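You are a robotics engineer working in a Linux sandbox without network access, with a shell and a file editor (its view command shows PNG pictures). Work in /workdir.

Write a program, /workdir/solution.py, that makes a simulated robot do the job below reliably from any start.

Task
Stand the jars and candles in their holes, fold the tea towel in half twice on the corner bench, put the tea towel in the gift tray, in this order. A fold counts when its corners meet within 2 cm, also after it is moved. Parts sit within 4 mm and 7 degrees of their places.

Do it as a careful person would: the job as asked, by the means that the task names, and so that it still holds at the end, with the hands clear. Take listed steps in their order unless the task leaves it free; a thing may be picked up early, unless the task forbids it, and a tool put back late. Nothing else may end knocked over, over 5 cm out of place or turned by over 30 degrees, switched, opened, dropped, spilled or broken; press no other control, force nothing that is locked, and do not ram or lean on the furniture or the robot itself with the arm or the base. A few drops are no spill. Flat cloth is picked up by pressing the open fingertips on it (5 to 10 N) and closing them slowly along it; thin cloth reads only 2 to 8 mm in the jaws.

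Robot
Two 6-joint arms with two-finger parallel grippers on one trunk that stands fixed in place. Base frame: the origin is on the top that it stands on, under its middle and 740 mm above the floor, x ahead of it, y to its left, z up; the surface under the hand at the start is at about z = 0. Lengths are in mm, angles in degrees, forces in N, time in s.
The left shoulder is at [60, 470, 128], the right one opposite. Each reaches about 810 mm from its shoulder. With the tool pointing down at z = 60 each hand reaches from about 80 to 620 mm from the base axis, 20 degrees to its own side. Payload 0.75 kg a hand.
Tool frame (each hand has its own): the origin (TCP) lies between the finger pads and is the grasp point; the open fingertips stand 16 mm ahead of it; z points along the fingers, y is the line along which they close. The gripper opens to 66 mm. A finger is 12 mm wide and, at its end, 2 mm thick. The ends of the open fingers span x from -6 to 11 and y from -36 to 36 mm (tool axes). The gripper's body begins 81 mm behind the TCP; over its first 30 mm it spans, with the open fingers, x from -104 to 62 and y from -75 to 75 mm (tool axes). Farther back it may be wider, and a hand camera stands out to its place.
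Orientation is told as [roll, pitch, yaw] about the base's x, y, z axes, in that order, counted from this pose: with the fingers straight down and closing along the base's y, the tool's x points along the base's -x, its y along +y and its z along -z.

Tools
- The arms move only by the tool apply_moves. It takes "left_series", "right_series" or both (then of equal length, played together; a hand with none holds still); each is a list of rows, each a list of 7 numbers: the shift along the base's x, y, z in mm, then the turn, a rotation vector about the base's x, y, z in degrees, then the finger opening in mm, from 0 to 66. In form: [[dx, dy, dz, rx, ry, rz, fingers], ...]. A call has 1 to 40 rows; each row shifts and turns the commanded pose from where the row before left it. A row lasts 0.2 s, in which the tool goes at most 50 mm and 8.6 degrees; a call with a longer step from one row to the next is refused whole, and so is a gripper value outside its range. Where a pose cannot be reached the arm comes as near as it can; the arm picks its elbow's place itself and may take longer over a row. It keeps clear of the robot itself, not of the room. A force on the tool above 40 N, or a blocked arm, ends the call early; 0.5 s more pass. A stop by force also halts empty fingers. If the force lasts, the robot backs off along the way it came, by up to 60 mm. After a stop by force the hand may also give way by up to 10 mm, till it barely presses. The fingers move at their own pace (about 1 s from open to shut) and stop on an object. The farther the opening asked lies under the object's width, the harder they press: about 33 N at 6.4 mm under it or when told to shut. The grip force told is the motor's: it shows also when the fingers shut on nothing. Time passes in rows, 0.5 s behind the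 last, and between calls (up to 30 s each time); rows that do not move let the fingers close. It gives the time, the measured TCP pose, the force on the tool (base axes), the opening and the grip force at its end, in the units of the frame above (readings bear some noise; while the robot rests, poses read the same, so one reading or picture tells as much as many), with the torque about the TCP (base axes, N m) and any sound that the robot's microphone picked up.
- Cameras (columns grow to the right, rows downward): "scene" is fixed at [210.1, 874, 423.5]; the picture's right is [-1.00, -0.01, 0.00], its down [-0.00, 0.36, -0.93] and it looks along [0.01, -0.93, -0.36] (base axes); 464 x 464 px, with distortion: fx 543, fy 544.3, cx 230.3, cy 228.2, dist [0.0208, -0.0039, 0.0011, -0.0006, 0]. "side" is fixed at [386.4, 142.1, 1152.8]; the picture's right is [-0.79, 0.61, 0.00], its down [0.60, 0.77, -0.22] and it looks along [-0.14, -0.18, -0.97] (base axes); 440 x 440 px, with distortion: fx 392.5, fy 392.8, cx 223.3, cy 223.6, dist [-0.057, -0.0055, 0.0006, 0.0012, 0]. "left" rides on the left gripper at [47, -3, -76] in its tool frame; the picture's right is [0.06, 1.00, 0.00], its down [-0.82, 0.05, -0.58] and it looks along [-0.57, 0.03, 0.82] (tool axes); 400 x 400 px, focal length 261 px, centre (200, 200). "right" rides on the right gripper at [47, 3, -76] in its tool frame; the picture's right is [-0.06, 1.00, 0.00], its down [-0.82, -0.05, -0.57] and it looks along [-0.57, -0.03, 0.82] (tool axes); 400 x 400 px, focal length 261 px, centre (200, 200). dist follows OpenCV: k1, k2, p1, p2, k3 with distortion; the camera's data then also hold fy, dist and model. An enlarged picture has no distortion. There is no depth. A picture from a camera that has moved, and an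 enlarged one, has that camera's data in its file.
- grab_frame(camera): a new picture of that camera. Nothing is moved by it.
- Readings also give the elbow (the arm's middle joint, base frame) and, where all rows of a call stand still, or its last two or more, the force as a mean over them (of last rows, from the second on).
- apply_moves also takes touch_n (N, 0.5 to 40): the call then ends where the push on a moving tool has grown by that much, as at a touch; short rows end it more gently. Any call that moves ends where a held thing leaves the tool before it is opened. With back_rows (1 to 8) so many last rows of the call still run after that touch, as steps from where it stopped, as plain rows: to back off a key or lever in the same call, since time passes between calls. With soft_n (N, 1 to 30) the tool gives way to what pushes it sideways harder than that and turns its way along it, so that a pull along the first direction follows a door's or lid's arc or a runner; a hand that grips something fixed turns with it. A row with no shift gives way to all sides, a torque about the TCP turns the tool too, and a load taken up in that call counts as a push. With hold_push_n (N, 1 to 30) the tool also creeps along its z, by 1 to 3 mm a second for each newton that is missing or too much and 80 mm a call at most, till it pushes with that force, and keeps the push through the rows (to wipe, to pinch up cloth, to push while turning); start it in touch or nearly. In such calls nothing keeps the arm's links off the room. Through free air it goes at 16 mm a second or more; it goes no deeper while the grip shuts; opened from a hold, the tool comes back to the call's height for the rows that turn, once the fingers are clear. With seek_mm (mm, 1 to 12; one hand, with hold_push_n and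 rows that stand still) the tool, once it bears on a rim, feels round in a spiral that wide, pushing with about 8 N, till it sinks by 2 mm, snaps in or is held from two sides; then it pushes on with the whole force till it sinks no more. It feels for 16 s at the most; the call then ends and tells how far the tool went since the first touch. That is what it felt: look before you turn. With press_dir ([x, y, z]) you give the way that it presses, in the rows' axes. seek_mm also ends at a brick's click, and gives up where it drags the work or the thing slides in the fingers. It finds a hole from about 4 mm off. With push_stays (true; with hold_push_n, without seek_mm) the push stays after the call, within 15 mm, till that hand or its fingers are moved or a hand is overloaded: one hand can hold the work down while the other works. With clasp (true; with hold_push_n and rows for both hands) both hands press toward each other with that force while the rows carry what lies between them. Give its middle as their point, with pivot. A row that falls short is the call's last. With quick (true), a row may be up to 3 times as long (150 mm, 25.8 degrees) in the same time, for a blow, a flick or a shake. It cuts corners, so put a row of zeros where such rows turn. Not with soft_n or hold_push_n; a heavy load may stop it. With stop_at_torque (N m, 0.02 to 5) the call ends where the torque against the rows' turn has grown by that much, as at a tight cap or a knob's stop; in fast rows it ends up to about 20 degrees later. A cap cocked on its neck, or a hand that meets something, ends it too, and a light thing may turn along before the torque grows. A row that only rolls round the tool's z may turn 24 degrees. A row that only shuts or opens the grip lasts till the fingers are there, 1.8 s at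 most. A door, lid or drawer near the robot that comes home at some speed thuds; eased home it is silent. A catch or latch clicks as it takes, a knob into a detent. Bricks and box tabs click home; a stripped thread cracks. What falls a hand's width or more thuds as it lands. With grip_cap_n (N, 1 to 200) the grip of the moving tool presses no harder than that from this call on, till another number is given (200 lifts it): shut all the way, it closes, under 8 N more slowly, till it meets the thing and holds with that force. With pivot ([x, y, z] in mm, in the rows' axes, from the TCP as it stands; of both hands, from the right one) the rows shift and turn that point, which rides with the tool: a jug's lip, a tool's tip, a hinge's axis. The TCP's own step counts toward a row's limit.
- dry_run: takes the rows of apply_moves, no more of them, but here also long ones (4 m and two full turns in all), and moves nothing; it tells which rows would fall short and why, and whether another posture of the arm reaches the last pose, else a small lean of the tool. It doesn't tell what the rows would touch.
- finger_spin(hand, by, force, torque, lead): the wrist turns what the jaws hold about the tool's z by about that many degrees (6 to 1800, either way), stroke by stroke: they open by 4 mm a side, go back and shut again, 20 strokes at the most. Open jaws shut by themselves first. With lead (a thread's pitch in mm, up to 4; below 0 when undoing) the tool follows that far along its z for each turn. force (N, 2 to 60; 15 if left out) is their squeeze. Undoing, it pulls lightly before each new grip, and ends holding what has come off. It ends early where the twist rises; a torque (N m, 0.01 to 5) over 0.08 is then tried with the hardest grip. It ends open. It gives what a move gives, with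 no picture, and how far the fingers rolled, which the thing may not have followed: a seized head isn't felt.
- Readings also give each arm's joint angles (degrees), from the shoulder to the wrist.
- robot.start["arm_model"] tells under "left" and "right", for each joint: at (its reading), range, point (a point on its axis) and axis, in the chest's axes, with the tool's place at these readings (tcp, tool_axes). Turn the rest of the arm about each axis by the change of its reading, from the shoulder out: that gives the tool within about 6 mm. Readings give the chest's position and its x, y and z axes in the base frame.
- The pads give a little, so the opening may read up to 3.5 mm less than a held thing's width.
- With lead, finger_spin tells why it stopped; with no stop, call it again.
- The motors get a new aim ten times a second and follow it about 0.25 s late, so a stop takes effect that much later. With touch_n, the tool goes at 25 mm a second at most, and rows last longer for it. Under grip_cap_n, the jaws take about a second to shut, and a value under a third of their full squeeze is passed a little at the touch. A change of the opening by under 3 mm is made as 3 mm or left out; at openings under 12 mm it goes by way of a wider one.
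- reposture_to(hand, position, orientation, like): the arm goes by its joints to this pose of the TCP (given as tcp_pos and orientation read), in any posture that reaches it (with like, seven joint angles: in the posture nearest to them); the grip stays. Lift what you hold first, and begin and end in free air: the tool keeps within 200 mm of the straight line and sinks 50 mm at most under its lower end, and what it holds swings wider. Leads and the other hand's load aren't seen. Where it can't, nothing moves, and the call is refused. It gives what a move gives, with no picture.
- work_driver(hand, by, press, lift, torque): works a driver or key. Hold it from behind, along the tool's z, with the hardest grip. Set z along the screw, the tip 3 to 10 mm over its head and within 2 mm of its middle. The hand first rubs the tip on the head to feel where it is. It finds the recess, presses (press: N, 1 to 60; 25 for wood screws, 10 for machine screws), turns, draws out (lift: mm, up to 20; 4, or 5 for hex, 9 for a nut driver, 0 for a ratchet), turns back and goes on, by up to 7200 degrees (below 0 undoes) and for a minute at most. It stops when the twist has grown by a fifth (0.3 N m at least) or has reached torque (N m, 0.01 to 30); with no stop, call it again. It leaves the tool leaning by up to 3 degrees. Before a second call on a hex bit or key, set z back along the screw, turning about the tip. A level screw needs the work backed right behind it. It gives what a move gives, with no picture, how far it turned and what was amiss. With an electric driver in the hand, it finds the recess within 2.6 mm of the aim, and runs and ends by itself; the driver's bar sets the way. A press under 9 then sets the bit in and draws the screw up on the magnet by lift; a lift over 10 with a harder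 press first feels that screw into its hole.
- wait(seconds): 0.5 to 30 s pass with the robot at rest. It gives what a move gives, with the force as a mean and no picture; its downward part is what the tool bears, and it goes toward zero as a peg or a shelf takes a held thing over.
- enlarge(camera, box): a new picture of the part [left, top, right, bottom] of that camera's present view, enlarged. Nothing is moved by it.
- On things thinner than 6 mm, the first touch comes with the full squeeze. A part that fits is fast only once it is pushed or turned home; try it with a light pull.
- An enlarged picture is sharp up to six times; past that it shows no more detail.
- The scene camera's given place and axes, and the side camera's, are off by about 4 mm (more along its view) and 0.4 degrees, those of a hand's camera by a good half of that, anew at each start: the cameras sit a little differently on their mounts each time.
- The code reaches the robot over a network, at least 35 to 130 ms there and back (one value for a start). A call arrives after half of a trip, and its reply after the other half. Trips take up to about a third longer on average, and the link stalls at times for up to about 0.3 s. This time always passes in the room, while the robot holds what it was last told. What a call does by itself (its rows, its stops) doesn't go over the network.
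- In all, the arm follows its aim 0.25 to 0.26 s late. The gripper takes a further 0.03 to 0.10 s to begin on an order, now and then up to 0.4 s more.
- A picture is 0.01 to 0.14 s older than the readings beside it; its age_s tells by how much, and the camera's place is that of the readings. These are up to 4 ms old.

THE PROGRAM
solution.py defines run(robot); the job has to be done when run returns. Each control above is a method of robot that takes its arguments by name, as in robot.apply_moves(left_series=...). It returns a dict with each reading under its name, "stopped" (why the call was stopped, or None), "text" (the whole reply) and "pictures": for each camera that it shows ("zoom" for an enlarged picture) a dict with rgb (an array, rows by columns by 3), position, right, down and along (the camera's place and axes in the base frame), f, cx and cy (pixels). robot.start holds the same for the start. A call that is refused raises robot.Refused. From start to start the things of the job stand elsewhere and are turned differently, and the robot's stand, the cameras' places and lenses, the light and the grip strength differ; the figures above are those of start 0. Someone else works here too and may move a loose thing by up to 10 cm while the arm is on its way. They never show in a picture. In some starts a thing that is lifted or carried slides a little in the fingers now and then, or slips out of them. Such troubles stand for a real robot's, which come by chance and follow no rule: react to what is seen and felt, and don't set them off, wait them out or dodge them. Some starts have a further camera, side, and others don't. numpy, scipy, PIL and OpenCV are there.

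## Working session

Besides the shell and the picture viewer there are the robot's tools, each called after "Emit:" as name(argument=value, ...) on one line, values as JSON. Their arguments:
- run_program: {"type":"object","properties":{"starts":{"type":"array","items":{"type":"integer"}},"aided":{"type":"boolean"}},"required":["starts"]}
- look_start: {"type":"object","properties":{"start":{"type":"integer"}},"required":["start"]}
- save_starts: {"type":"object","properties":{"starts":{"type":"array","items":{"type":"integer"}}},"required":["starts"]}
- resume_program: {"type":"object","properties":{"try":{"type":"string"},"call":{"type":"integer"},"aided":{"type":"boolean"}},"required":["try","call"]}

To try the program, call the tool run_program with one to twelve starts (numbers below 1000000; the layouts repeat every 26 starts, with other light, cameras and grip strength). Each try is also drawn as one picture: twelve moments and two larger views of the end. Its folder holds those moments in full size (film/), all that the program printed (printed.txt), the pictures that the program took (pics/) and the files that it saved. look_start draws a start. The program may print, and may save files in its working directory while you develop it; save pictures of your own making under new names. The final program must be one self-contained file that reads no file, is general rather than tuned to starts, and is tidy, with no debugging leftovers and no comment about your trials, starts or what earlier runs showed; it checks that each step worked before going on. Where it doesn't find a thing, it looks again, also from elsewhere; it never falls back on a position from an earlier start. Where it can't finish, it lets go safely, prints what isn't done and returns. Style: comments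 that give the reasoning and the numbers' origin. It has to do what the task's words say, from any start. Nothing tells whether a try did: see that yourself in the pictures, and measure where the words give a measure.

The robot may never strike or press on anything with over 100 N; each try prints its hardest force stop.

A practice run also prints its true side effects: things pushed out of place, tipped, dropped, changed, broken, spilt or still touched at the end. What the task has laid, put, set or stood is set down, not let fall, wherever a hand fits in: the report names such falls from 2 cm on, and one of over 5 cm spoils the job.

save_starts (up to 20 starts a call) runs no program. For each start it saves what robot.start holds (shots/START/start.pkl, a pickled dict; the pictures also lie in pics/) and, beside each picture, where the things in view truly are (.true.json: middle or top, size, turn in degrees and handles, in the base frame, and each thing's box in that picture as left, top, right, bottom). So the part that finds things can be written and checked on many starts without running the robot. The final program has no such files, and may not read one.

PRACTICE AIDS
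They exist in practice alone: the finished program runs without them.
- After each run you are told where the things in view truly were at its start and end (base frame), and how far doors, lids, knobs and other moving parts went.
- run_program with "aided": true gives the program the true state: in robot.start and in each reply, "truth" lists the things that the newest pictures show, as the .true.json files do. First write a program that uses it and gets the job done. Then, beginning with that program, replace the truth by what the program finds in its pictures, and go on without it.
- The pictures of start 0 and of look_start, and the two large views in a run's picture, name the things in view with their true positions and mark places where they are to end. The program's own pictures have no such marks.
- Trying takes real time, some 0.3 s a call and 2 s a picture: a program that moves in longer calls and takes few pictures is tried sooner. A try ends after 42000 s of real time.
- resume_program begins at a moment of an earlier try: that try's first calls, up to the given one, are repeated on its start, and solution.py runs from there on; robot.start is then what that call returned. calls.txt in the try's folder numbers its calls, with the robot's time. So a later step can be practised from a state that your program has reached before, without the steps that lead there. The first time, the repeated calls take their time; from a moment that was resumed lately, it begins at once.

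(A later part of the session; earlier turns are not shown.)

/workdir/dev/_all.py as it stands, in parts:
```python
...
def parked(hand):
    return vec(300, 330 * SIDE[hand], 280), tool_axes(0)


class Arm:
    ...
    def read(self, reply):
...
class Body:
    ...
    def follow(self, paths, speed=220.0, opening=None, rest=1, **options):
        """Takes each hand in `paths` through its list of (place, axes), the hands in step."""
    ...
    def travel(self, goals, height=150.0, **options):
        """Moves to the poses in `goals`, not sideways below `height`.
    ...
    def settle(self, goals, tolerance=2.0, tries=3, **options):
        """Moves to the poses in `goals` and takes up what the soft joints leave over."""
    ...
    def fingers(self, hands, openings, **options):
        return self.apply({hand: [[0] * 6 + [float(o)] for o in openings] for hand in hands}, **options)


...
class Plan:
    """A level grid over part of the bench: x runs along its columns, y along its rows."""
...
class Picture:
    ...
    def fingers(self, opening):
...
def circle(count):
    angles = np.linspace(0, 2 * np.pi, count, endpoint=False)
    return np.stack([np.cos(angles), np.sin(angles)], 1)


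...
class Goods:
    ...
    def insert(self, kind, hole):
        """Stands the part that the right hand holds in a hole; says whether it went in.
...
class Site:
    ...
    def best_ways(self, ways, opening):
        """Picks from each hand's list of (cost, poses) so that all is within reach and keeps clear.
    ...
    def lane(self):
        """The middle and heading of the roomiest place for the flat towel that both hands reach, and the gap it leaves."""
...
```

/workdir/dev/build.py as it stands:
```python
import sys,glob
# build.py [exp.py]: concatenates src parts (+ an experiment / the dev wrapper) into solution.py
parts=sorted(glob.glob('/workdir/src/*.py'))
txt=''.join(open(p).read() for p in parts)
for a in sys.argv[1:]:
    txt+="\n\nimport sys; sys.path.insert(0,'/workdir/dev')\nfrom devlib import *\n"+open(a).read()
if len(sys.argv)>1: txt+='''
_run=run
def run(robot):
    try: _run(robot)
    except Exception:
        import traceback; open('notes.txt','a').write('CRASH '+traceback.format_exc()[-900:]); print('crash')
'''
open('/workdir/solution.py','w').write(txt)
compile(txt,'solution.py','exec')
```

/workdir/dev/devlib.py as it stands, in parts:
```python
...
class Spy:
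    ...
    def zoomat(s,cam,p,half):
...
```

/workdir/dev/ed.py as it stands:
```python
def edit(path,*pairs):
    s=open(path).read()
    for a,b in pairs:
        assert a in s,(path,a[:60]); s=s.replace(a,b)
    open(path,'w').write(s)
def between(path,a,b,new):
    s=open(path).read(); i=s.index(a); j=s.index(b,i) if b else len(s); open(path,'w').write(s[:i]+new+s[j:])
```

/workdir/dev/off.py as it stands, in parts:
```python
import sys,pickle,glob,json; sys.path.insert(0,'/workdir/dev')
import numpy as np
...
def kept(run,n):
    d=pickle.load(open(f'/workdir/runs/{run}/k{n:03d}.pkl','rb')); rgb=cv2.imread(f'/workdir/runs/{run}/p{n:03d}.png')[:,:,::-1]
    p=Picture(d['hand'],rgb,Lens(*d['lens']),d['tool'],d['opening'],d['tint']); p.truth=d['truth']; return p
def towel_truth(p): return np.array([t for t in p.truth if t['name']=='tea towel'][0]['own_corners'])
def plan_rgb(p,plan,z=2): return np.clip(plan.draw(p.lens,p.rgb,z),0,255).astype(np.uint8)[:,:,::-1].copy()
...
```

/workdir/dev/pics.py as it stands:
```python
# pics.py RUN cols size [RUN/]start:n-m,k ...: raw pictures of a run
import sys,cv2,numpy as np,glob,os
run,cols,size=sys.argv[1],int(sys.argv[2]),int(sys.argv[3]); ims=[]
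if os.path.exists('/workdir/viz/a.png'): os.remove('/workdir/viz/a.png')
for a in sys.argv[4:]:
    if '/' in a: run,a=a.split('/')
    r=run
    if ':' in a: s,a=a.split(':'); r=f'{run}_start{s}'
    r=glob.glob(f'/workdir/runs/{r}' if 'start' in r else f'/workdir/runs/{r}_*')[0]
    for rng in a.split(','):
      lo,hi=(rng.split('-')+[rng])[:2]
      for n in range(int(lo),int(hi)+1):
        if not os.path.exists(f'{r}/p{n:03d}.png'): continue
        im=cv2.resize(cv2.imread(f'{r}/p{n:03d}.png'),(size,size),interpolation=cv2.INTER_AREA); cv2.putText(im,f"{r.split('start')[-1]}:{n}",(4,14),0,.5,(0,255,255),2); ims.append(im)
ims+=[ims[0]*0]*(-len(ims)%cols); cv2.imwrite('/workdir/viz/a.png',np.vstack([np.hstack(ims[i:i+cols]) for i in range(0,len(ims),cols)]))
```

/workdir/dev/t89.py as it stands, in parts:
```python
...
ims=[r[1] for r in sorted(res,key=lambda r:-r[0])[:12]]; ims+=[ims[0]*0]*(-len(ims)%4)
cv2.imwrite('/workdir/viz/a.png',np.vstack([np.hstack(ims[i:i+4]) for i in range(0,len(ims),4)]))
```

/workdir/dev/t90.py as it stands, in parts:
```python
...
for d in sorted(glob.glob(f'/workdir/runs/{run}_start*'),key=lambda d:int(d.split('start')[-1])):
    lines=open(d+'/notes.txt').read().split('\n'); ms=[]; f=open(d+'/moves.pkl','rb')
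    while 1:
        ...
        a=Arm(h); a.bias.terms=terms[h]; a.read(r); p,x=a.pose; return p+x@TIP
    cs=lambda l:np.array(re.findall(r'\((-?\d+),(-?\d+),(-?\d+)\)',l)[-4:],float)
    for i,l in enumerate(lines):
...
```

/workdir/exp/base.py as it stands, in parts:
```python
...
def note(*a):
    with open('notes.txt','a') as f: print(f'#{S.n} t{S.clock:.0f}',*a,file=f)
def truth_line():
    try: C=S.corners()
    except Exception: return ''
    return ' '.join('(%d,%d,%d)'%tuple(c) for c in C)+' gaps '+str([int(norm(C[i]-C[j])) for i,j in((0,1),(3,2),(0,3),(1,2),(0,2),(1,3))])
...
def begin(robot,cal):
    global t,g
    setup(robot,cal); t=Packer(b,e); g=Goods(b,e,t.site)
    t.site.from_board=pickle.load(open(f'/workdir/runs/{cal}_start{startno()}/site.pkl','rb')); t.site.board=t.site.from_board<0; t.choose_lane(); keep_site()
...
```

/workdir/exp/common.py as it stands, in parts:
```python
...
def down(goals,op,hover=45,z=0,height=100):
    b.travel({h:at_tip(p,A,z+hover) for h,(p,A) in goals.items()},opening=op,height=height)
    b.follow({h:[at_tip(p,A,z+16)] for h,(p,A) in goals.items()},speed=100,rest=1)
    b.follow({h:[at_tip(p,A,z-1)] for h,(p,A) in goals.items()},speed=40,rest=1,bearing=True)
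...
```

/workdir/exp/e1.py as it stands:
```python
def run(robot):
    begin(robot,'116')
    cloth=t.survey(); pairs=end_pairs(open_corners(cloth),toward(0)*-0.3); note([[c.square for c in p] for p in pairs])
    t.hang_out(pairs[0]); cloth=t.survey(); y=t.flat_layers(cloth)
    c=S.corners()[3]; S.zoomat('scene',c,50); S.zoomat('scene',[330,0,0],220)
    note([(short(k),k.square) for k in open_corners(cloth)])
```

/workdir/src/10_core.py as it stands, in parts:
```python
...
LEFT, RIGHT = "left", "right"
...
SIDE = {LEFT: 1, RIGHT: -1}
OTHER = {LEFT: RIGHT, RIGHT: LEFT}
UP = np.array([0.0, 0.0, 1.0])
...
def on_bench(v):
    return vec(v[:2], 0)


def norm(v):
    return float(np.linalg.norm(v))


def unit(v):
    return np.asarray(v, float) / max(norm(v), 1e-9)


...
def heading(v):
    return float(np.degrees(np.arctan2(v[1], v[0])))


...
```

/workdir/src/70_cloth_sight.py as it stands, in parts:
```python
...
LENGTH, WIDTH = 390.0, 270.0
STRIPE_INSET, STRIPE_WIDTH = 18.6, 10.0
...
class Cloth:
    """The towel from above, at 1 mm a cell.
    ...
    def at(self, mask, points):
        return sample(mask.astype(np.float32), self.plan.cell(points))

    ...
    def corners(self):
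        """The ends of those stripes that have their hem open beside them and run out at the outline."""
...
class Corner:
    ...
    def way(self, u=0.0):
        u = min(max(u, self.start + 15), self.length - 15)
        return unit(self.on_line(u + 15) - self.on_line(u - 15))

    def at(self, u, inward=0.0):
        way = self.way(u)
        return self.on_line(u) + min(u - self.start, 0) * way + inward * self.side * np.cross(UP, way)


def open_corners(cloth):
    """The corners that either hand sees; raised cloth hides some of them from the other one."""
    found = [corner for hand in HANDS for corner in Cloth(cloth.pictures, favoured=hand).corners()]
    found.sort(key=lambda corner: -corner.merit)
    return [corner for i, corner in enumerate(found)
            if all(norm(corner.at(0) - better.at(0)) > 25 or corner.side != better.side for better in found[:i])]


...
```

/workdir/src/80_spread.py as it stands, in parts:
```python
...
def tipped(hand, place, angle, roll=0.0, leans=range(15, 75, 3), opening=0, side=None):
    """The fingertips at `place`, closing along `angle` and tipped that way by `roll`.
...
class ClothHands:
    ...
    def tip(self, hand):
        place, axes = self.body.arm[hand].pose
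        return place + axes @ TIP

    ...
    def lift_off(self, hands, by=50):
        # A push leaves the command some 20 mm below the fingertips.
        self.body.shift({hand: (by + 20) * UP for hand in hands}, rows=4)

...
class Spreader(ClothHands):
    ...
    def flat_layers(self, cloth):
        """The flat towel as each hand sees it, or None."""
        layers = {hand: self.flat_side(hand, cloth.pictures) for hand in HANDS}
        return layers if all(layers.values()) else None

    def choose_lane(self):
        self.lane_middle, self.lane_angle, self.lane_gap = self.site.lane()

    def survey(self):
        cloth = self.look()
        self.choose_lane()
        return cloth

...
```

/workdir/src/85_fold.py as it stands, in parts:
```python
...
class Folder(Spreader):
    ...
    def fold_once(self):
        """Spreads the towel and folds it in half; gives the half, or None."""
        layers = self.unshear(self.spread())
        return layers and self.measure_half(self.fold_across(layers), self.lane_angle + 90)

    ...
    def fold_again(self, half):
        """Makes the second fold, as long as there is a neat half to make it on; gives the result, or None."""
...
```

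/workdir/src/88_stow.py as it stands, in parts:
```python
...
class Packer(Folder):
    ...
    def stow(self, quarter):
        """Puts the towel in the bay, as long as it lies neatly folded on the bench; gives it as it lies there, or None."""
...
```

```bash
cd /workdir && cat > dev/t95.py <<'E'
# corners of the held end just before each hang, with the true corners
import sys,re; sys.path.insert(0,'/workdir/dev')
from off import *
tiles=[]
for d in sorted(sum([glob.glob(f'/workdir/runs/{r}_start*') for r in sys.argv[1:]],[])):
    try: lines=open(d+'/notes.txt').read().split('\n')
    except: continue
    for i,l in enumerate(lines):
        if ' hang_out ' in l and '-> True' in l:
            lk=[x for x in lines[:i] if ' LOOK ' in x][-1]; ns=eval(re.search(r'\[[\d, ]+\]',lk).group(0))
            pics=[kept(d.split('/')[-1],n) for n in ns]; cloth=Cloth(pics); C=towel_truth(pics[-1])
            half=[x for x in lines[i:] if ' HALF ' in x]
            g=''
            if half:
                H=np.array(re.findall(r'\((-?\d+),(-?\d+),(-?\d+)\)',half[0])[-4:],float); g='%.0f'%norm(H[3]-H[2])
            cs=open_corners(cloth); k=min(cs,key=lambda c:norm((c.at(0)-C[3])[:2]))
            w=k.way(); inn=k.side*np.cross(UP,w); o=k.at(0,-STRIPE_INSET)
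            P=np.array([k.at(u,v-STRIPE_INSET) for u in np.arange(1,15,1.5) for v in np.arange(1,15,1.5) if u+v<15])
            fill=cloth.at(cloth.mask,P).mean()
            print(d.split('/')[-1],l.split()[0],'sq',k.square,'start %.0f'%k.start,'c3 at',np.round([(C[3]-o)@w,(C[3]-o)@inn,C[3][2]]),'fill %.2f'%fill,'half gap',g)
            p=[q for q in pics if q.hand==RIGHT][-1]; pl=Plan(tuple(C[3][:2]-45),tuple(C[3][:2]+45),0.5)
            im=plan_rgb(p,pl); im=cv2.resize(im,(180,180)); cv2.circle(im,(90,90),3,(255,0,0),1)
            cv2.putText(im,d.split('/')[-1].replace('_start','/')+' '+g,(2,14),0,.45,(0,0,0),1); tiles.append(im)
            break
tiles+=[tiles[0]*0]*(-len(tiles)%7); cv2.imwrite('/workdir/viz/a.png',np.vstack([np.hstack(tiles[i:i+7]) for i in range(0,len(tiles),7)]))
E
python3 dev/t95.py 113 114 116 2>&1 | tail -40
```

```text
114_start10 #83 sq True start 6 c3 at [9. 5. 1.] fill 0.00 half gap 9
114_start11 #64 sq False start 30 c3 at [34. 35.  3.] fill 0.00 half gap 6
114_start13 #70 sq False start 33 c3 at [37. 35.  3.] fill 0.00 half gap 31
114_start3 #69 sq False start 19 c3 at [17. 15.  1.] fill 0.00 half gap 21
114_start4 #71 sq False start 18 c3 at [25. 14.  1.] fill 0.00 half gap 9
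114_start5 #86 sq False start 37 c3 at [16. 26.  1.] fill 0.00 half gap 5
114_start7 #57 sq True start 3 c3 at [2. 6. 1.] fill 0.96 half gap 6
114_start8 #64 sq True start 4 c3 at [ 2. -2.  1.] fill 1.00 half gap 4
116_start12 #79 sq False start 28 c3 at [ 3. 45.  1.] fill 0.00 half gap 4
116_start13 #70 sq False start 34 c3 at [35. 35.  2.] fill 0.00 half gap 6
116_start18 #57 sq False start 20 c3 at [21. 13.  1.] fill 0.00 half gap 21
116_start19 #64 sq False start 28 c3 at [12. 37.  1.] fill 0.00 half gap 8
116_start2 #73 sq False start 38 c3 at [19. 26.  1.] fill 0.00 half gap 3
116_start24 #72 sq True start 4 c3 at [3. 2. 1.] fill 0.71 half gap 10
116_start5 #74 sq False start 32 c3 at [23. 30.  4.] fill 0.00 half gap 27
116_start7 #57 sq True start 5 c3 at [3. 7. 1.] fill 0.65 half gap 5
116_start9 #76 sq True start 2 c3 at [7. 1. 1.] fill 0.45 half gap 3
```

View /workdir/viz/a.png

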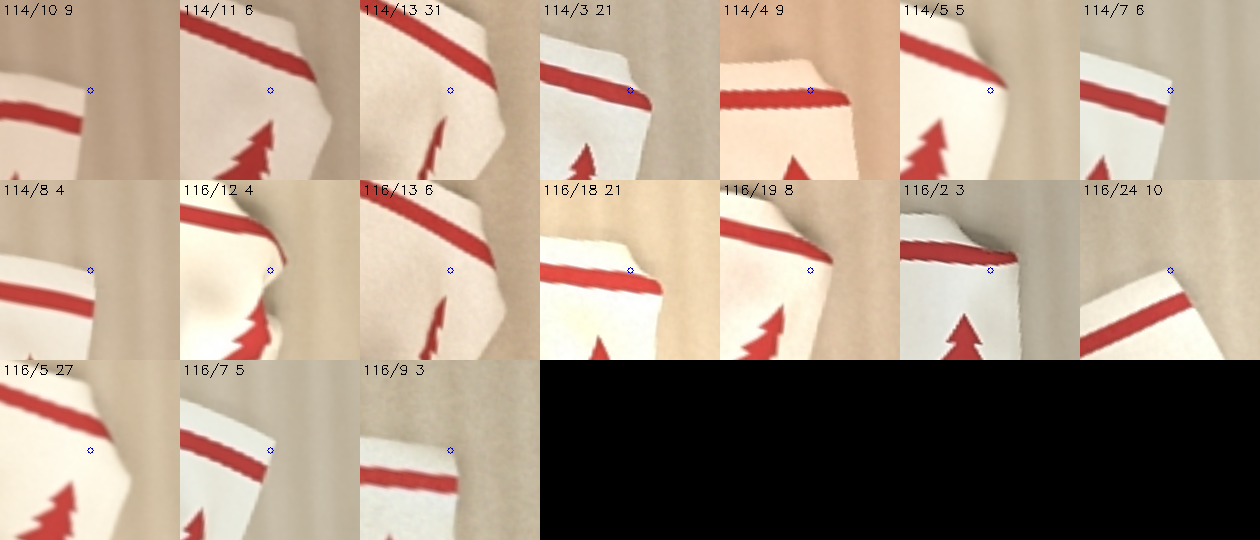

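```bash
cd /workdir && tail -3 runs/117_start5/calls.txt | cut -c1-150; cat runs/117_start5/notes.txt | cut -c1-200; cat dev/ed.py; sed -n 40,170p src/10_core.py
```

```text
100 210.6 s grab_frame
101 210.7 s enlarge
102 210.8 s enlarge
#5 t170 LOOK [1, 2, 3, 4] (456,160,1) (220,142,3) (216,-128,1) (470,-100,3) gaps [236, 255, 260, 270, 374, 347]
#5 t170 [[np.True_, np.True_], [np.True_, np.True_]]
#15 t203 hang_out [C-1(212,125,0)L314,C1(205,-108,0)L321] -> True open 43.6 44.3
#20 t208 LOOK [5, 6, 7, 8] (219,181,1) (461,142,4) (465,-118,2) (221,-78,16) gaps [245, 247, 259, 260, 387, 325]
#20 t208 FLAT {l:Layer(205,48,0)a-4.6n14s-1.1, r:Layer(205,46,0)a-4.4n13s-1.4}
#23 t208 [('C-1(211,164,0)L243', np.True_), ('C1(193,-72,0)L265', np.False_), ('C-1(527,-99,0)L69', np.True_), ('C1(530,140,0)L72', np.True_)]
def edit(path,*pairs):
    s=open(path).read()
    for a,b in pairs:
        assert a in s,(path,a[:60]); s=s.replace(a,b)
    open(path,'w').write(s)
def between(path,a,b,new):
    s=open(path).read(); i=s.index(a); j=s.index(b,i) if b else len(s); open(path,'w').write(s[:i]+new+s[j:])
def unit(v):
    return np.asarray(v, float) / max(norm(v), 1e-9)


def wrap(angle):
    return (angle + 180.0) % 360.0 - 180.0


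def heading(v):
    return float(np.degrees(np.arctan2(v[1], v[0])))


def toward(angle):
    return np.array([np.cos(np.radians(angle)), np.sin(np.radians(angle)), 0.0])


def turn(rotvec):
    return cv2.Rodrigues(np.radians(np.asarray(rotvec, float)))[0]


def rotvec(matrix):
    return Rotation.from_matrix(matrix).as_rotvec(degrees=True)


def turn_y(angle):
    return turn([0, angle, 0])


def turn_z(angle):
    return turn([0, 0, angle])


FINGERS_DOWN = np.diag([-1.0, 1.0, -1.0])


def tool_axes(yaw, lean=0.0):
    """Tool axes with the hand camera facing `yaw` and the fingers leaning that way by `lean`.

    The lean is about the closing line, so both fingertips stay at one height."""
    return turn_z(yaw) @ turn_y(-lean) @ FINGERS_DOWN


# ---------------------------------------------------------------- arm kinematics

# From robot.start["arm_model"]: the elbow lies 300 mm along and 60 mm ahead of the upper arm,
# the wrist's middle 300 mm beyond it and the TCP 200 mm beyond that.
SHOULDER = {hand: vec(60, 470 * SIDE[hand], 128) for hand in HANDS}
UPPER_ARM, FOREARM, HAND_LENGTH = vec(60, 0, 300), 300.0, 200.0
FINGERTIP = 16.0
# The joints' ranges with a margin. The shoulder leans back by 28 degrees at most, which keeps
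# the elbow off the wall and the cabinet; the wrist stays off its singular straight posture.
JOINT_LOW = vec(-40, -28, 19, -145, 12, -168)
JOINT_HIGH = vec(115, 67, 163, 145, 122, 168)


def links(hand, q):
    """The axes of each link, and the places of elbow, wrist and TCP, at joint angles q."""
    s = -SIDE[hand]
    frames = [turn_z(s * q[0])]
    for step in (turn_y(q[1]), turn_y(q[2]), turn_z(s * q[3]), turn_y(q[4]), turn_z(s * q[5])):
        frames.append(frames[-1] @ step)
    elbow = SHOULDER[hand] + frames[1] @ UPPER_ARM
    wrist = elbow + FOREARM * frames[2][:, 2]
    return frames, elbow, wrist, wrist + HAND_LENGTH * frames[5][:, 2]


def joints(hand, place, axes):
    """Joint angles (elbow up) for a TCP pose; beyond reach, those of the stretched arm."""
    s = -SIDE[hand]
    w = place - HAND_LENGTH * axes[:, 2] - SHOULDER[hand]
    upper = norm(UPPER_ARM)
    bend = np.arccos(np.clip((w @ w - upper ** 2 - FOREARM ** 2) / (2 * upper * FOREARM), -1, 1))
    rise = np.arctan2(np.hypot(w[0], w[1]), w[2]) - np.arctan2(
        FOREARM * np.sin(bend), upper + FOREARM * np.cos(bend))
    q1 = np.degrees(rise - np.arctan2(UPPER_ARM[0], UPPER_ARM[2]))
    pitch = np.degrees(rise + bend)
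    m = (turn_z(heading(w)) @ turn_y(pitch)).T @ axes
    return vec(s * heading(w), q1, pitch - q1, s * heading(m[:, 2]),
               np.degrees(np.arccos(np.clip(m[2, 2], -1, 1))), s * heading((-m[2, 0], m[2, 1])))


def joint_margin(hand, place, axes):
    """Degrees left to the nearest end of a joint's range; below 0 if out of reach."""
    q = joints(hand, place, axes)
    return float(min((q - JOINT_LOW).min(), (JOINT_HIGH - q).min()))


def within_reach(hand, place, axes):
    """The pose, drawn level toward the shoulder as far as it takes to keep the elbow from straightening."""
    wrist = place - HAND_LENGTH * axes[:, 2] - SHOULDER[hand]
    beyond = norm(wrist[:2]) - np.sqrt(max(597 ** 2 - wrist[2] ** 2, 0))
    return place - max(beyond, 0) * unit(on_bench(wrist)), axes


def joint_lag(hand, q):
    """How far each joint's command stands from the joint: by weight, and either way by friction.

    Fitted to resting readings: both grow with the lever of the links that a joint carries."""
    frames, *places = links(hand, q)
    elbow, wrist, tcp = ((place - SHOULDER[hand]) @ frames[0][:, 0] / 400 for place in places)
    outer = 0.77 * wrist + 0.23 * tcp
    sag = vec(0, 0.45 * elbow + 0.9 * outer, 0.55 * (outer - elbow), 0, 0, 0)
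    return -sag, vec(0.1, 0.42, 0.1, 0.06, 0.2, 0.08) + vec(0, 0.47, 0.8, 0, 0, 0) * abs(sag)


# The hand as balls (x, y, z, radius) in tool axes, from the given sizes and from pictures: one shut
# finger from its tip on; then the rail, motor, hand camera, the wide mount opposite to it, and wrist.
FINGER_BALLS = np.array([[4, 1, 8, 9], [2, 10, -15, 17], [-2, 17, -42, 25]], float)
HAND_BALLS = np.array([[-10, 55, -75, 38], [-10, -55, -75, 38], [-12, 0, -80, 38], [-15, 0, -115, 42],
                       [48, 0, -78, 18], [-65, 0, -120, 25], [-100, 0, -110, 28], [0, 0, -160, 45],
                       [0, 0, -200, 45]], float)
# The trunk: a post 100 mm high, and a mast that leans back from it.
TRUNK_BALLS = np.array([[0, 0, z, 52] for z in (10, 45, 80)] + [[-0.3 * z, 0, 100 + z, 28] for z in range(30, 500, 35)])


def arm_balls(hand, place, axes, opening):
    _, elbow, wrist, _ = links(hand, joints(hand, place, axes))
    finger = FINGER_BALLS + [0, opening / 2, 0, 0]
    own = np.vstack([finger, finger * [1, -1, 1, 1], HAND_BALLS])
    forearm = [vec(wrist + share * (elbow - wrist), 35) for share in np.linspace(0.15, 1, 7)]
    return np.vstack([np.c_[place + own[:, :3] @ axes.T, own[:, 3]], forearm])


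def ball_gap(these, those):
    return float((np.linalg.norm(these[:, None, :3] - those[:, :3], axis=2) - these[:, 3:] - those[:, 3]).min())


def clearance(poses, opening=66.0):
    """The least gap that arms in these poses leave to each other and to the trunk."""
    balls = [arm_balls(hand, *pose, opening) for hand, pose in poses.items()]
    return min(ball_gap(these, those) for these, those in combinations(balls + [TRUNK_BALLS], 2))
```

```bash
cd /workdir && cp -r src src_bak_119 && python3 - <<'E'
import sys; sys.path.insert(0,'dev')
from ed import *
edit('src/80_spread.py',
('''    def choose_lane(self):
        self.lane_middle, self.lane_angle, self.lane_gap = self.site.lane()
''','''    def open_ear(self, hand, layer):
        """Strokes the near corner across from this hand outward, with one finger as a blade just above the cloth."""
        side = -SIDE[hand]
        corner, out = on_bench(layer.at(0, side * WIDTH / 2)), unit(side * layer.v - layer.u)
        # A dog-ear reaches 28 mm in from the corner, and its tip stands 10 mm high or more.
        ways = [(abs(lean), [tipped(hand, corner + along * out + height * UP, heading(out), 52, [lean], 66, facing)
                             for along, height in ((-50, 40), (-50, 6), (-14, 5), (-3, 1), (12, 20))])
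                for lean in range(-30, 31, 10) for facing in (1, -1)]
        paths, short = self.site.best_ways({hand: ways}, 66)
        if short < 4:
            above, first, *stroke = paths[hand]
            self.body.travel({hand: above, OTHER[hand]: parked(OTHER[hand])}, opening=66, height=100)
            self.body.settle({hand: first}, speed=60)
            self.body.follow({hand: stroke}, speed=50, bearing=True)

    def choose_lane(self):
        self.lane_middle, self.lane_angle, self.lane_gap = self.site.lane()
'''))
E
cat > exp/e2.py <<'E'
def run(robot):
    begin(robot,'116')
    cloth=t.survey(); y=t.flat_layers(cloth)
    note([(short(k),k.square) for k in open_corners(cloth)])
    c=S.corners()[3]; S.zoomat('scene',c,50); S.zoomat('scene',c,50)
    t.open_ear(LEFT,y[LEFT]); S.zoomat('scene',c,80); S.zoomat('scene',c,50)
    cloth=t.survey(); y=t.flat_layers(cloth)
    note([(short(k),k.square) for k in open_corners(cloth)])
    t.stow(t.fold_again(t.fold_once())); note('END')
E
python3 dev/build.py exp/base.py exp/e2.py; tail -5 runs/118_start18/calls.txt | cut -c1-100;  tail -6 runs/117_start5/calls.txt | cut -c1-100
```

```text
81 166.6 s enlarge
82 166.8 s enlarge
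83 168.3 s grab_frame
84 168.4 s enlarge
85 168.6 s enlarge
97 208.2 s grab_frame
98 208.9 s enlarge
99 209.0 s enlarge
100 210.6 s grab_frame
101 210.7 s enlarge
102 210.8 s enlarge
```

Emit:
resume_program(try="117_start5", call=99, aided=true)

```text
start 5: the program ran to its end; ended at 457 s after 132 calls; force stops 0; side effects: none; picture: runs/120_start5/film.png
truly, at the start (base frame, mm): gift tray middle [332.0, -246.0, 12.0], turned 50.0 degrees; jam jar middle [248.0, 337.0, 33.0], turned -123.0 degrees; jam jar middle [350.0, 320.0, 33.0], turned 88.0 degrees; jam jar middle [422.0, 322.0, 33.0], turned -49.0 degrees; beeswax candle middle [256.0, 276.0, 41.0], turned -90.0 degrees; beeswax candle middle [337.0, 268.0, 41.0], turned 77.0 degrees; beeswax candle middle [423.0, 258.0, 41.0], turned 64.0 degrees; tea towel middle [371.0, -17.0, 23.0], its own corners [[382.0, 89.0, 2.0], [315.0, -38.0, 1.0], [377.0, -139.0, 25.0], [457.0, 47.0, 1.0]], 22% lying open; corner bench top [300.0, -22.0, 0.0], turned -90.0 degrees; gift tray top [376.0, -283.0, 6.0], turned 50.0 degrees; plywood goods board middle [330.0, 312.0, 5.0], turned -90.0 degrees; green t-shirt middle [379.0, 510.0, 35.0], its own corners (two of the hem, then the upper outer ends) [[281.0, 488.0, 2.0], [371.0, 475.0, 1.0], [450.0, 439.0, 1.0], [344.0, 608.0, 1.0]], the middle of its top edge [476.0, 549.0, 8.0], 22% lying open
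truly, at the end (base frame, mm): gift tray middle [417.0, -372.0, 12.0], turned 50.0 degrees; jam jar middle [248.0, 337.0, 33.0], turned -123.0 degrees; jam jar middle [350.0, 320.0, 33.0], turned 88.0 degrees; jam jar middle [422.0, 322.0, 33.0], turned -49.0 degrees; beeswax candle middle [256.0, 276.0, 41.0], turned -90.0 degrees; beeswax candle middle [337.0, 268.0, 41.0], turned 77.0 degrees; beeswax candle middle [423.0, 258.0, 41.0], turned 64.0 degrees; tea towel middle [359.0, 29.0, 3.0], its own corners [[475.0, 23.0, 2.0], [473.0, 28.0, 1.0], [465.0, 24.0, 12.0], [451.0, 26.0, 4.0]], 27% lying open; corner bench top [300.0, -22.0, 0.0], turned -90.0 degrees; gift tray top [460.0, -409.0, 6.0], turned 50.0 degrees; plywood goods board middle [330.0, 312.0, 5.0], turned -90.0 degrees
```

```bash
cd /workdir && cut -c1-230 runs/120_start5/notes.txt; ls runs/120_start5/p0*.png | wc -l; python3 dev/pics.py 120 5 300 5:3-30
```

```text
#5 t211 LOOK [1, 2, 3, 4] (219,181,1) (461,142,4) (465,-118,2) (221,-78,16) gaps [245, 247, 259, 260, 387, 325]
#5 t211 FLAT {l:Layer(205,47,0)a-4.6n14s-1.1, r:Layer(205,46,0)a-4.4n13s-1.5}
#5 t211 [('C-1(213,163,0)L243', np.True_), ('C1(196,-73,0)L261', np.False_), ('C1(531,140,0)L70', np.True_), ('C-1(527,-102,0)L64', np.True_)]
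#19 t232 LOOK [10, 11, 12, 13] (204,170,1) (449,136,4) (456,-124,2) (206,-94,19) gaps [247, 252, 264, 260, 387, 334]
#19 t232 FLAT {l:Layer(191,35,0)a-3.4n14s-0.9, r:Layer(191,34,0)a-3.4n13s-1.1}
#19 t232 [('C-1(197,153,0)L243', np.True_), ('C1(179,-87,0)L267', np.False_), ('C1(518,134,0)L70', np.True_), ('C-1(517,-105,0)L63', np.True_)]
#24 t236 LOOK [14, 15, 16, 17] (204,170,1) (449,136,4) (456,-124,2) (206,-94,19) gaps [247, 252, 264, 260, 387, 334]
#24 t236 FLAT {l:Layer(191,35,0)a-3.4n14s-0.9, r:Layer(191,35,0)a-3.4n13s-1.0}
#27 t243 sight [19] -> {l:(5,1,0), r:(3,-2,0)} open (204,170,1) (449,136,4) (456,-124,2) (206,-94,19) gaps [247, 252, 264, 260, 387, 334]
#37 t268 fold_across {l:Layer(191,35,0)a-3.4n14s-0.9, r:Layer(191,35,0)a-3.4n13s-1.0} -> (305,20,0) open 24.5 24.1
#39 t274 HALF [20] Half(296,18,0)a-0 n9 miss8 drift-2 c197/196 (204,155,3) (207,149,1) (208,-123,1) (220,-106,21) gaps [7, 28, 262, 272, 278, 256]
#47 t301 HALF [21] Half(343,48,0)a-83 n8 miss5 drift-6 c196/196 (465,169,2) (457,166,1) (200,119,1) (221,112,20) gaps [8, 29, 251, 261, 269, 242]
#50 t305 sight [23] -> {l:(4,0,0), r:(2,-0,0)} open (465,169,2) (457,166,1) (200,119,1) (221,112,20) gaps [8, 29, 251, 261, 269, 242]
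#73 t341 sight [25] -> {l:(-0,-11,0), r:(-12,-13,0)} open (467,156,2) (460,156,1) (323,135,135) (329,121,113) gaps [7, 26, 180, 192, 197, 175]
#77 t350 fold_over Half(343,48,0)a-83 n8 miss5 drift-6 c196/196 -> None open 19.4 19.8
#79 t355 QUARTER [26] ('(395,49,0)', 4, 141, 202, 0.96) (463,156,3) (457,156,1) (458,145,12) (448,135,4) gaps [6, 16, 25, 15, 15, 23]
#87 t376 QUARTER [27] ('(382,44,0)', -71, 141, 200, 0.95) (503,9,2) (502,15,1) (495,11,12) (481,17,4) gaps [6, 17, 23, 13, 12, 21]
#94 t388 SLIP ['stow', 'take_quarter', 'sweep'] 0.0 65.9
#96 t391 set_down -> None open 43.6 65.9
#98 t394 QUARTER [29] ('(374,41,0)', -67, 142, 198, 0.96) (498,15,2) (497,20,1) (489,18,12) (475,21,4) gaps [5, 16, 23, 13, 13, 22]
#106 t410 SLIP ['stow', 'take_quarter', 'carry'] 0.0 65.9
#108 t413 set_down -> None open 44.6 65.9
#110 t416 QUARTER [31] ('(370,41,0)', -65, 143, 198, 0.95) (495,18,2) (494,23,1) (485,21,12) (471,24,4) gaps [5, 16, 24, 14, 14, 23]
#117 t430 SLIP ['stow', 'take_quarter', 'sweep'] 0.0 65.9
#119 t433 set_down -> None open 44.3 65.9
#121 t436 QUARTER [33] ('(359,37,0)', -62, 142, 198, 0.96) (486,21,2) (484,26,1) (476,23,12) (462,25,4) gaps [5, 16, 24, 13, 14, 22]
#128 t451 SLIP ['stow', 'take_quarter', 'sweep'] 0.0 65.9
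#130 t453 set_down -> None open 43.6 65.9
#132 t457 QUARTER [35] ('(347,31,0)', -59, 142, 199, 0.95) (475,23,2) (473,28,1) (465,24,12) (451,26,4) gaps [5, 16, 24, 14, 14, 22]
#132 t457 END
35
```

View /workdir/viz/a.png

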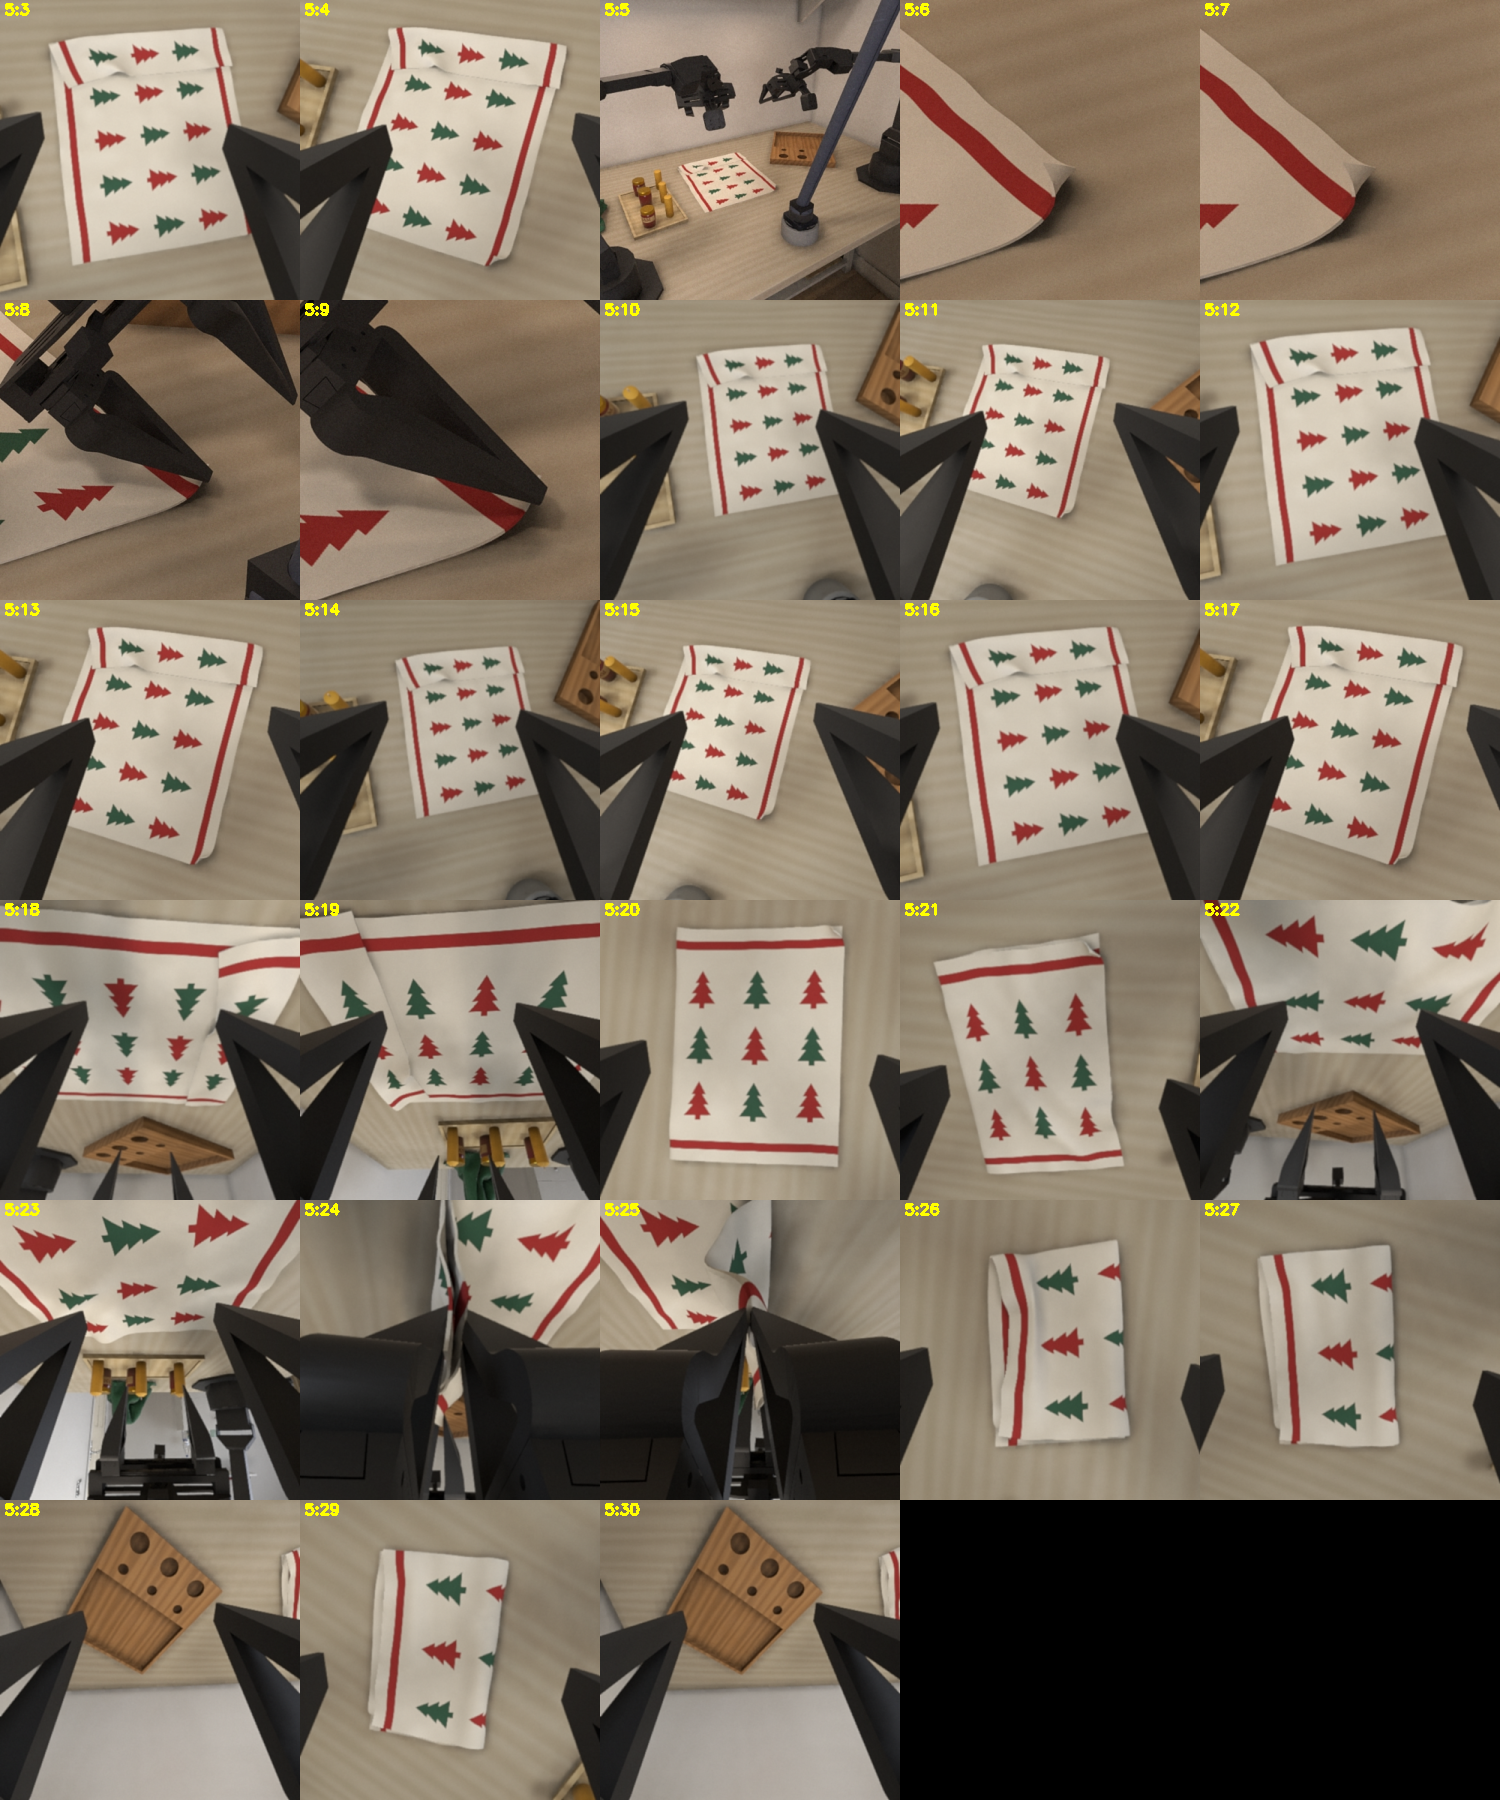

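```bash
cd /workdir; python3 - <<'E'
import glob,cv2,numpy as np
fs=sorted(glob.glob('runs/119_start113/pics/*zoom.png'))
fs=[f for f in fs if 300<int(f[-12:-9])<420]
ims=[cv2.putText(cv2.resize(cv2.imread(f),(380,380)),f[-12:-9],(5,20),0,0.6,(0,0,255),2) for f in fs][-8:]
ims+=[ims[0]*0]*(-len(ims)%4)
cv2.imwrite('viz/a.png',np.vstack([np.hstack(ims[i:i+4]) for i in range(0,len(ims),4)]))
E
sed -n 380,412p runs/119_start113/calls.txt | cut -c1-150
```

```text
380 624.5 s apply_moves
381 624.5 s grab_frame
382 624.6 s grab_frame
383 625.4 s enlarge
384 625.5 s enlarge
385 631.3 s apply_moves
386 632.5 s apply_moves
387 633.8 s apply_moves
388 634.8 s apply_moves
389 635.9 s apply_moves
390 637.1 s apply_moves
391 638.2 s apply_moves
392 639.6 s apply_moves
393 644.4 s apply_moves
394 644.5 s grab_frame
395 644.5 s grab_frame
396 645.4 s enlarge
397 645.4 s enlarge
398 651.9 s apply_moves
399 653.1 s apply_moves
400 654.5 s apply_moves
401 655.4 s apply_moves
402 656.6 s apply_moves
403 657.7 s apply_moves
404 659.1 s apply_moves
405 664.7 s apply_moves
406 664.8 s grab_frame
407 664.9 s grab_frame
408 665.7 s enlarge
409 665.8 s enlarge
410 671.6 s apply_moves
411 671.7 s grab_frame
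412 672.2 s grab_frame
```

View /workdir/viz/a.png

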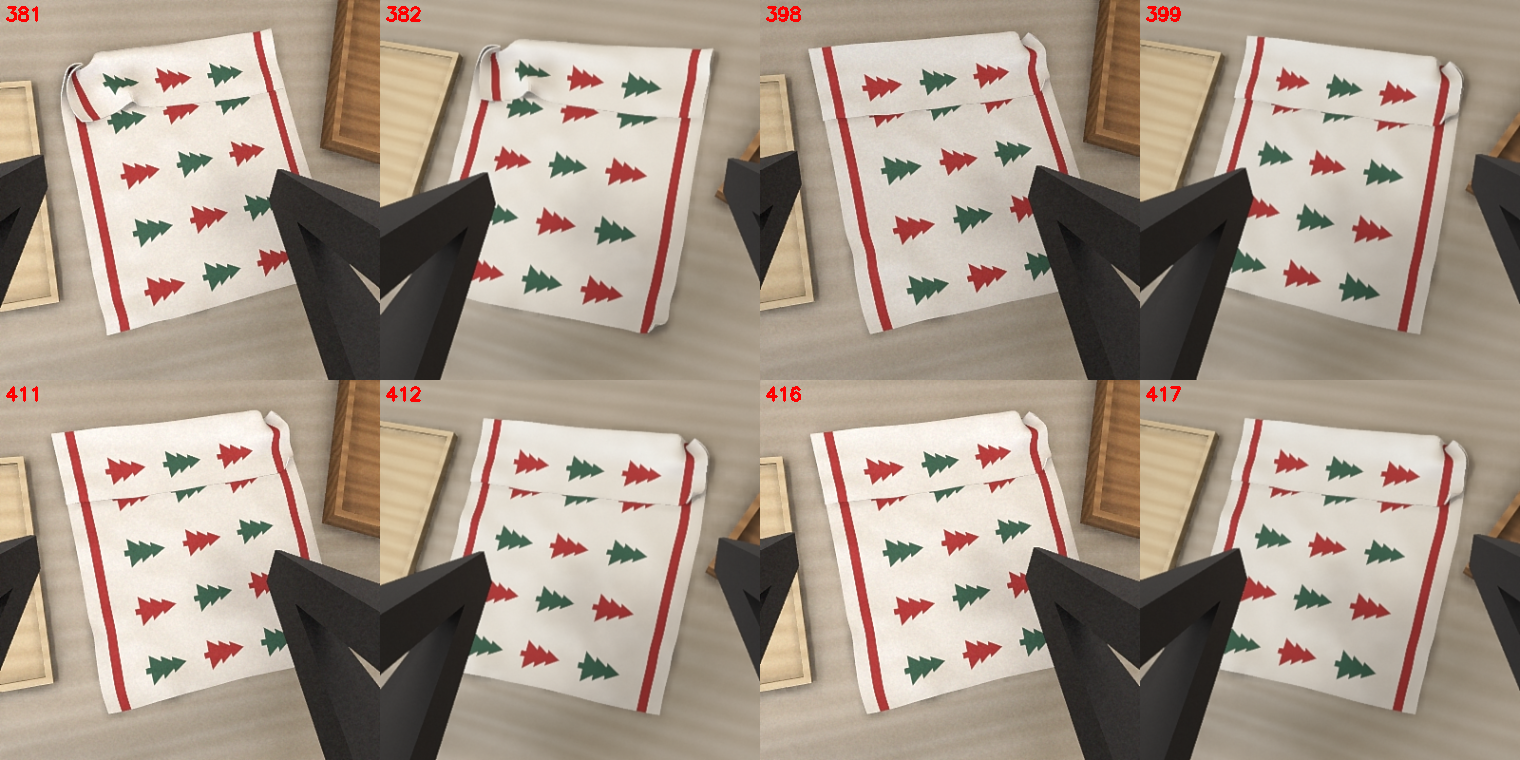

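```bash
cd /workdir && python3 - <<'E'
import sys; sys.path.insert(0,'dev')
from ed import *
between('src/80_spread.py','    def open_ear','    def choose_lane','''    def open_ear(self, hand, layer):
        """Sweeps shut fingers outward just above this hand's near corner, which is turned up, and presses it down."""
        side, body = SIDE[hand], self.body
        corner, out = on_bench(layer.at(0, side * WIDTH / 2)), unit(side * layer.v - layer.u)
        # A dog-ear reaches 28 mm in from the corner, and its tip stands 10 mm high or more.
        # Rolled by 25 degrees, the leading finger's back stands upright.
        ways = [(abs(lean), [tipped(hand, corner + along * out + height * UP, heading(out), 25, [lean], 0, facing)
                             for along, height in ((-50, 40), (-50, 7), (-12, 7), (0, 5))])
                for lean in range(-20, 21, 10) for facing in (1, -1)]
        paths, short = self.site.best_ways({hand: ways}, 0)
        if short < 4:
            above, first, *stroke = paths[hand]
            body.travel({hand: above, OTHER[hand]: parked(OTHER[hand])}, opening=0, height=100)
            body.settle({hand: first}, speed=60)
            self.peek()
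            body.follow({hand: stroke[:1]}, speed=50)
            self.peek()
            body.follow({hand: stroke[1:]}, speed=50)
            self.peek()
            body.fingers([hand], [0] * 4, hold_push_n=3)
            self.peek()
            self.lift_off([hand])

''')
E
cat > exp/e2.py <<'E'
def run(robot):
    begin(robot,'116')
    cloth=t.survey(); y=t.flat_layers(cloth)
    c=S.corners()[3]; S.zoomat('scene',c,50); S.zoomat('scene',c,50)
    t.peek=lambda:(S.zoomat('scene',c,50),note(short(t.tip(RIGHT)),truth_line()))
    t.open_ear(RIGHT,y[RIGHT]); S.zoomat('scene',c,50)
    cloth=t.survey(); y=t.flat_layers(cloth)
    note([(short(k),k.square) for k in open_corners(cloth)])
E
python3 dev/build.py exp/base.py exp/e2.py
```

```text
(no output)
```

Emit:
resume_program(try="117_start5", call=99, aided=true)

```text
start 5: the program ran to its end; ended at 234 s after 24 calls; force stops 0; side effects: none; picture: runs/121_start5/film.png
truly, at the start (base frame, mm): gift tray middle [332.0, -246.0, 12.0], turned 50.0 degrees; jam jar middle [248.0, 337.0, 33.0], turned -123.0 degrees; jam jar middle [350.0, 320.0, 33.0], turned 88.0 degrees; jam jar middle [422.0, 322.0, 33.0], turned -49.0 degrees; beeswax candle middle [256.0, 276.0, 41.0], turned -90.0 degrees; beeswax candle middle [337.0, 268.0, 41.0], turned 77.0 degrees; beeswax candle middle [423.0, 258.0, 41.0], turned 64.0 degrees; tea towel middle [371.0, -17.0, 23.0], its own corners [[382.0, 89.0, 2.0], [315.0, -38.0, 1.0], [377.0, -139.0, 25.0], [457.0, 47.0, 1.0]], 22% lying open; corner bench top [300.0, -22.0, 0.0], turned -90.0 degrees; gift tray top [376.0, -283.0, 6.0], turned 50.0 degrees; plywood goods board middle [330.0, 312.0, 5.0], turned -90.0 degrees; green t-shirt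 middle [379.0, 510.0, 35.0], its own corners (two of the hem, then the upper outer ends) [[281.0, 488.0, 2.0], [371.0, 475.0, 1.0], [450.0, 439.0, 1.0], [344.0, 608.0, 1.0]], the middle of its top edge [476.0, 549.0, 8.0], 22% lying open
truly, at the end (base frame, mm): gift tray middle [417.0, -372.0, 12.0], turned 50.0 degrees; jam jar middle [248.0, 337.0, 33.0], turned -123.0 degrees; jam jar middle [350.0, 320.0, 33.0], turned 88.0 degrees; jam jar middle [422.0, 322.0, 33.0], turned -49.0 degrees; beeswax candle middle [256.0, 276.0, 41.0], turned -90.0 degrees; beeswax candle middle [337.0, 268.0, 41.0], turned 77.0 degrees; beeswax candle middle [423.0, 258.0, 41.0], turned 64.0 degrees; tea towel middle [386.0, 25.0, 2.0], its own corners [[211.0, 175.0, 1.0], [455.0, 138.0, 4.0], [460.0, -121.0, 2.0], [207.0, -91.0, 19.0]], 83% lying open; corner bench top [300.0, -22.0, 0.0], turned -90.0 degrees; gift tray top [460.0, -409.0, 6.0], turned 50.0 degrees; plywood goods board middle [330.0, 312.0, 5.0], turned -90.0 degrees
```

```bash
cd /workdir && cut -c1-230 runs/121_start5/notes.txt; python3 dev/pics.py 121 4 350 5:7-12,15,16
```

```text
#5 t211 LOOK [1, 2, 3, 4] (219,181,1) (461,142,4) (465,-118,2) (221,-78,16) gaps [245, 247, 259, 260, 387, 325]
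#5 t211 FLAT {l:Layer(204,46,0)a-4.5n14s-1.1, r:Layer(205,46,0)a-4.5n12s-1.1}
#11 t221 (234,-58,6) (219,181,1) (461,142,4) (465,-118,2) (221,-78,16) gaps [245, 247, 259, 260, 387, 325]
#13 t223 (204,-82,3) (211,175,1) (455,138,4) (460,-121,2) (209,-89,15) gaps [246, 253, 264, 259, 386, 334]
#15 t224 (195,-89,4) (211,175,1) (455,138,4) (460,-121,2) (198,-99,7) gaps [246, 262, 274, 259, 386, 349]
#17 t226 (194,-90,2) (211,175,1) (455,138,4) (460,-121,2) (196,-100,0) gaps [246, 264, 275, 259, 386, 351]
#24 t233 LOOK [13, 14, 15, 16] (211,175,1) (455,138,4) (460,-121,2) (207,-91,19) gaps [246, 255, 266, 259, 386, 337]
#24 t233 FLAT {l:Layer(196,41,0)a-3.9n14s-0.9, r:Layer(196,42,0)a-4.0n13s-1.1}
#24 t233 [('C-1(203,158,0)L159', np.True_), ('C1(183,-78,0)L270', np.False_), ('C1(524,137,0)L69', np.True_), ('C-1(521,-104,0)L66', np.True_)]
```

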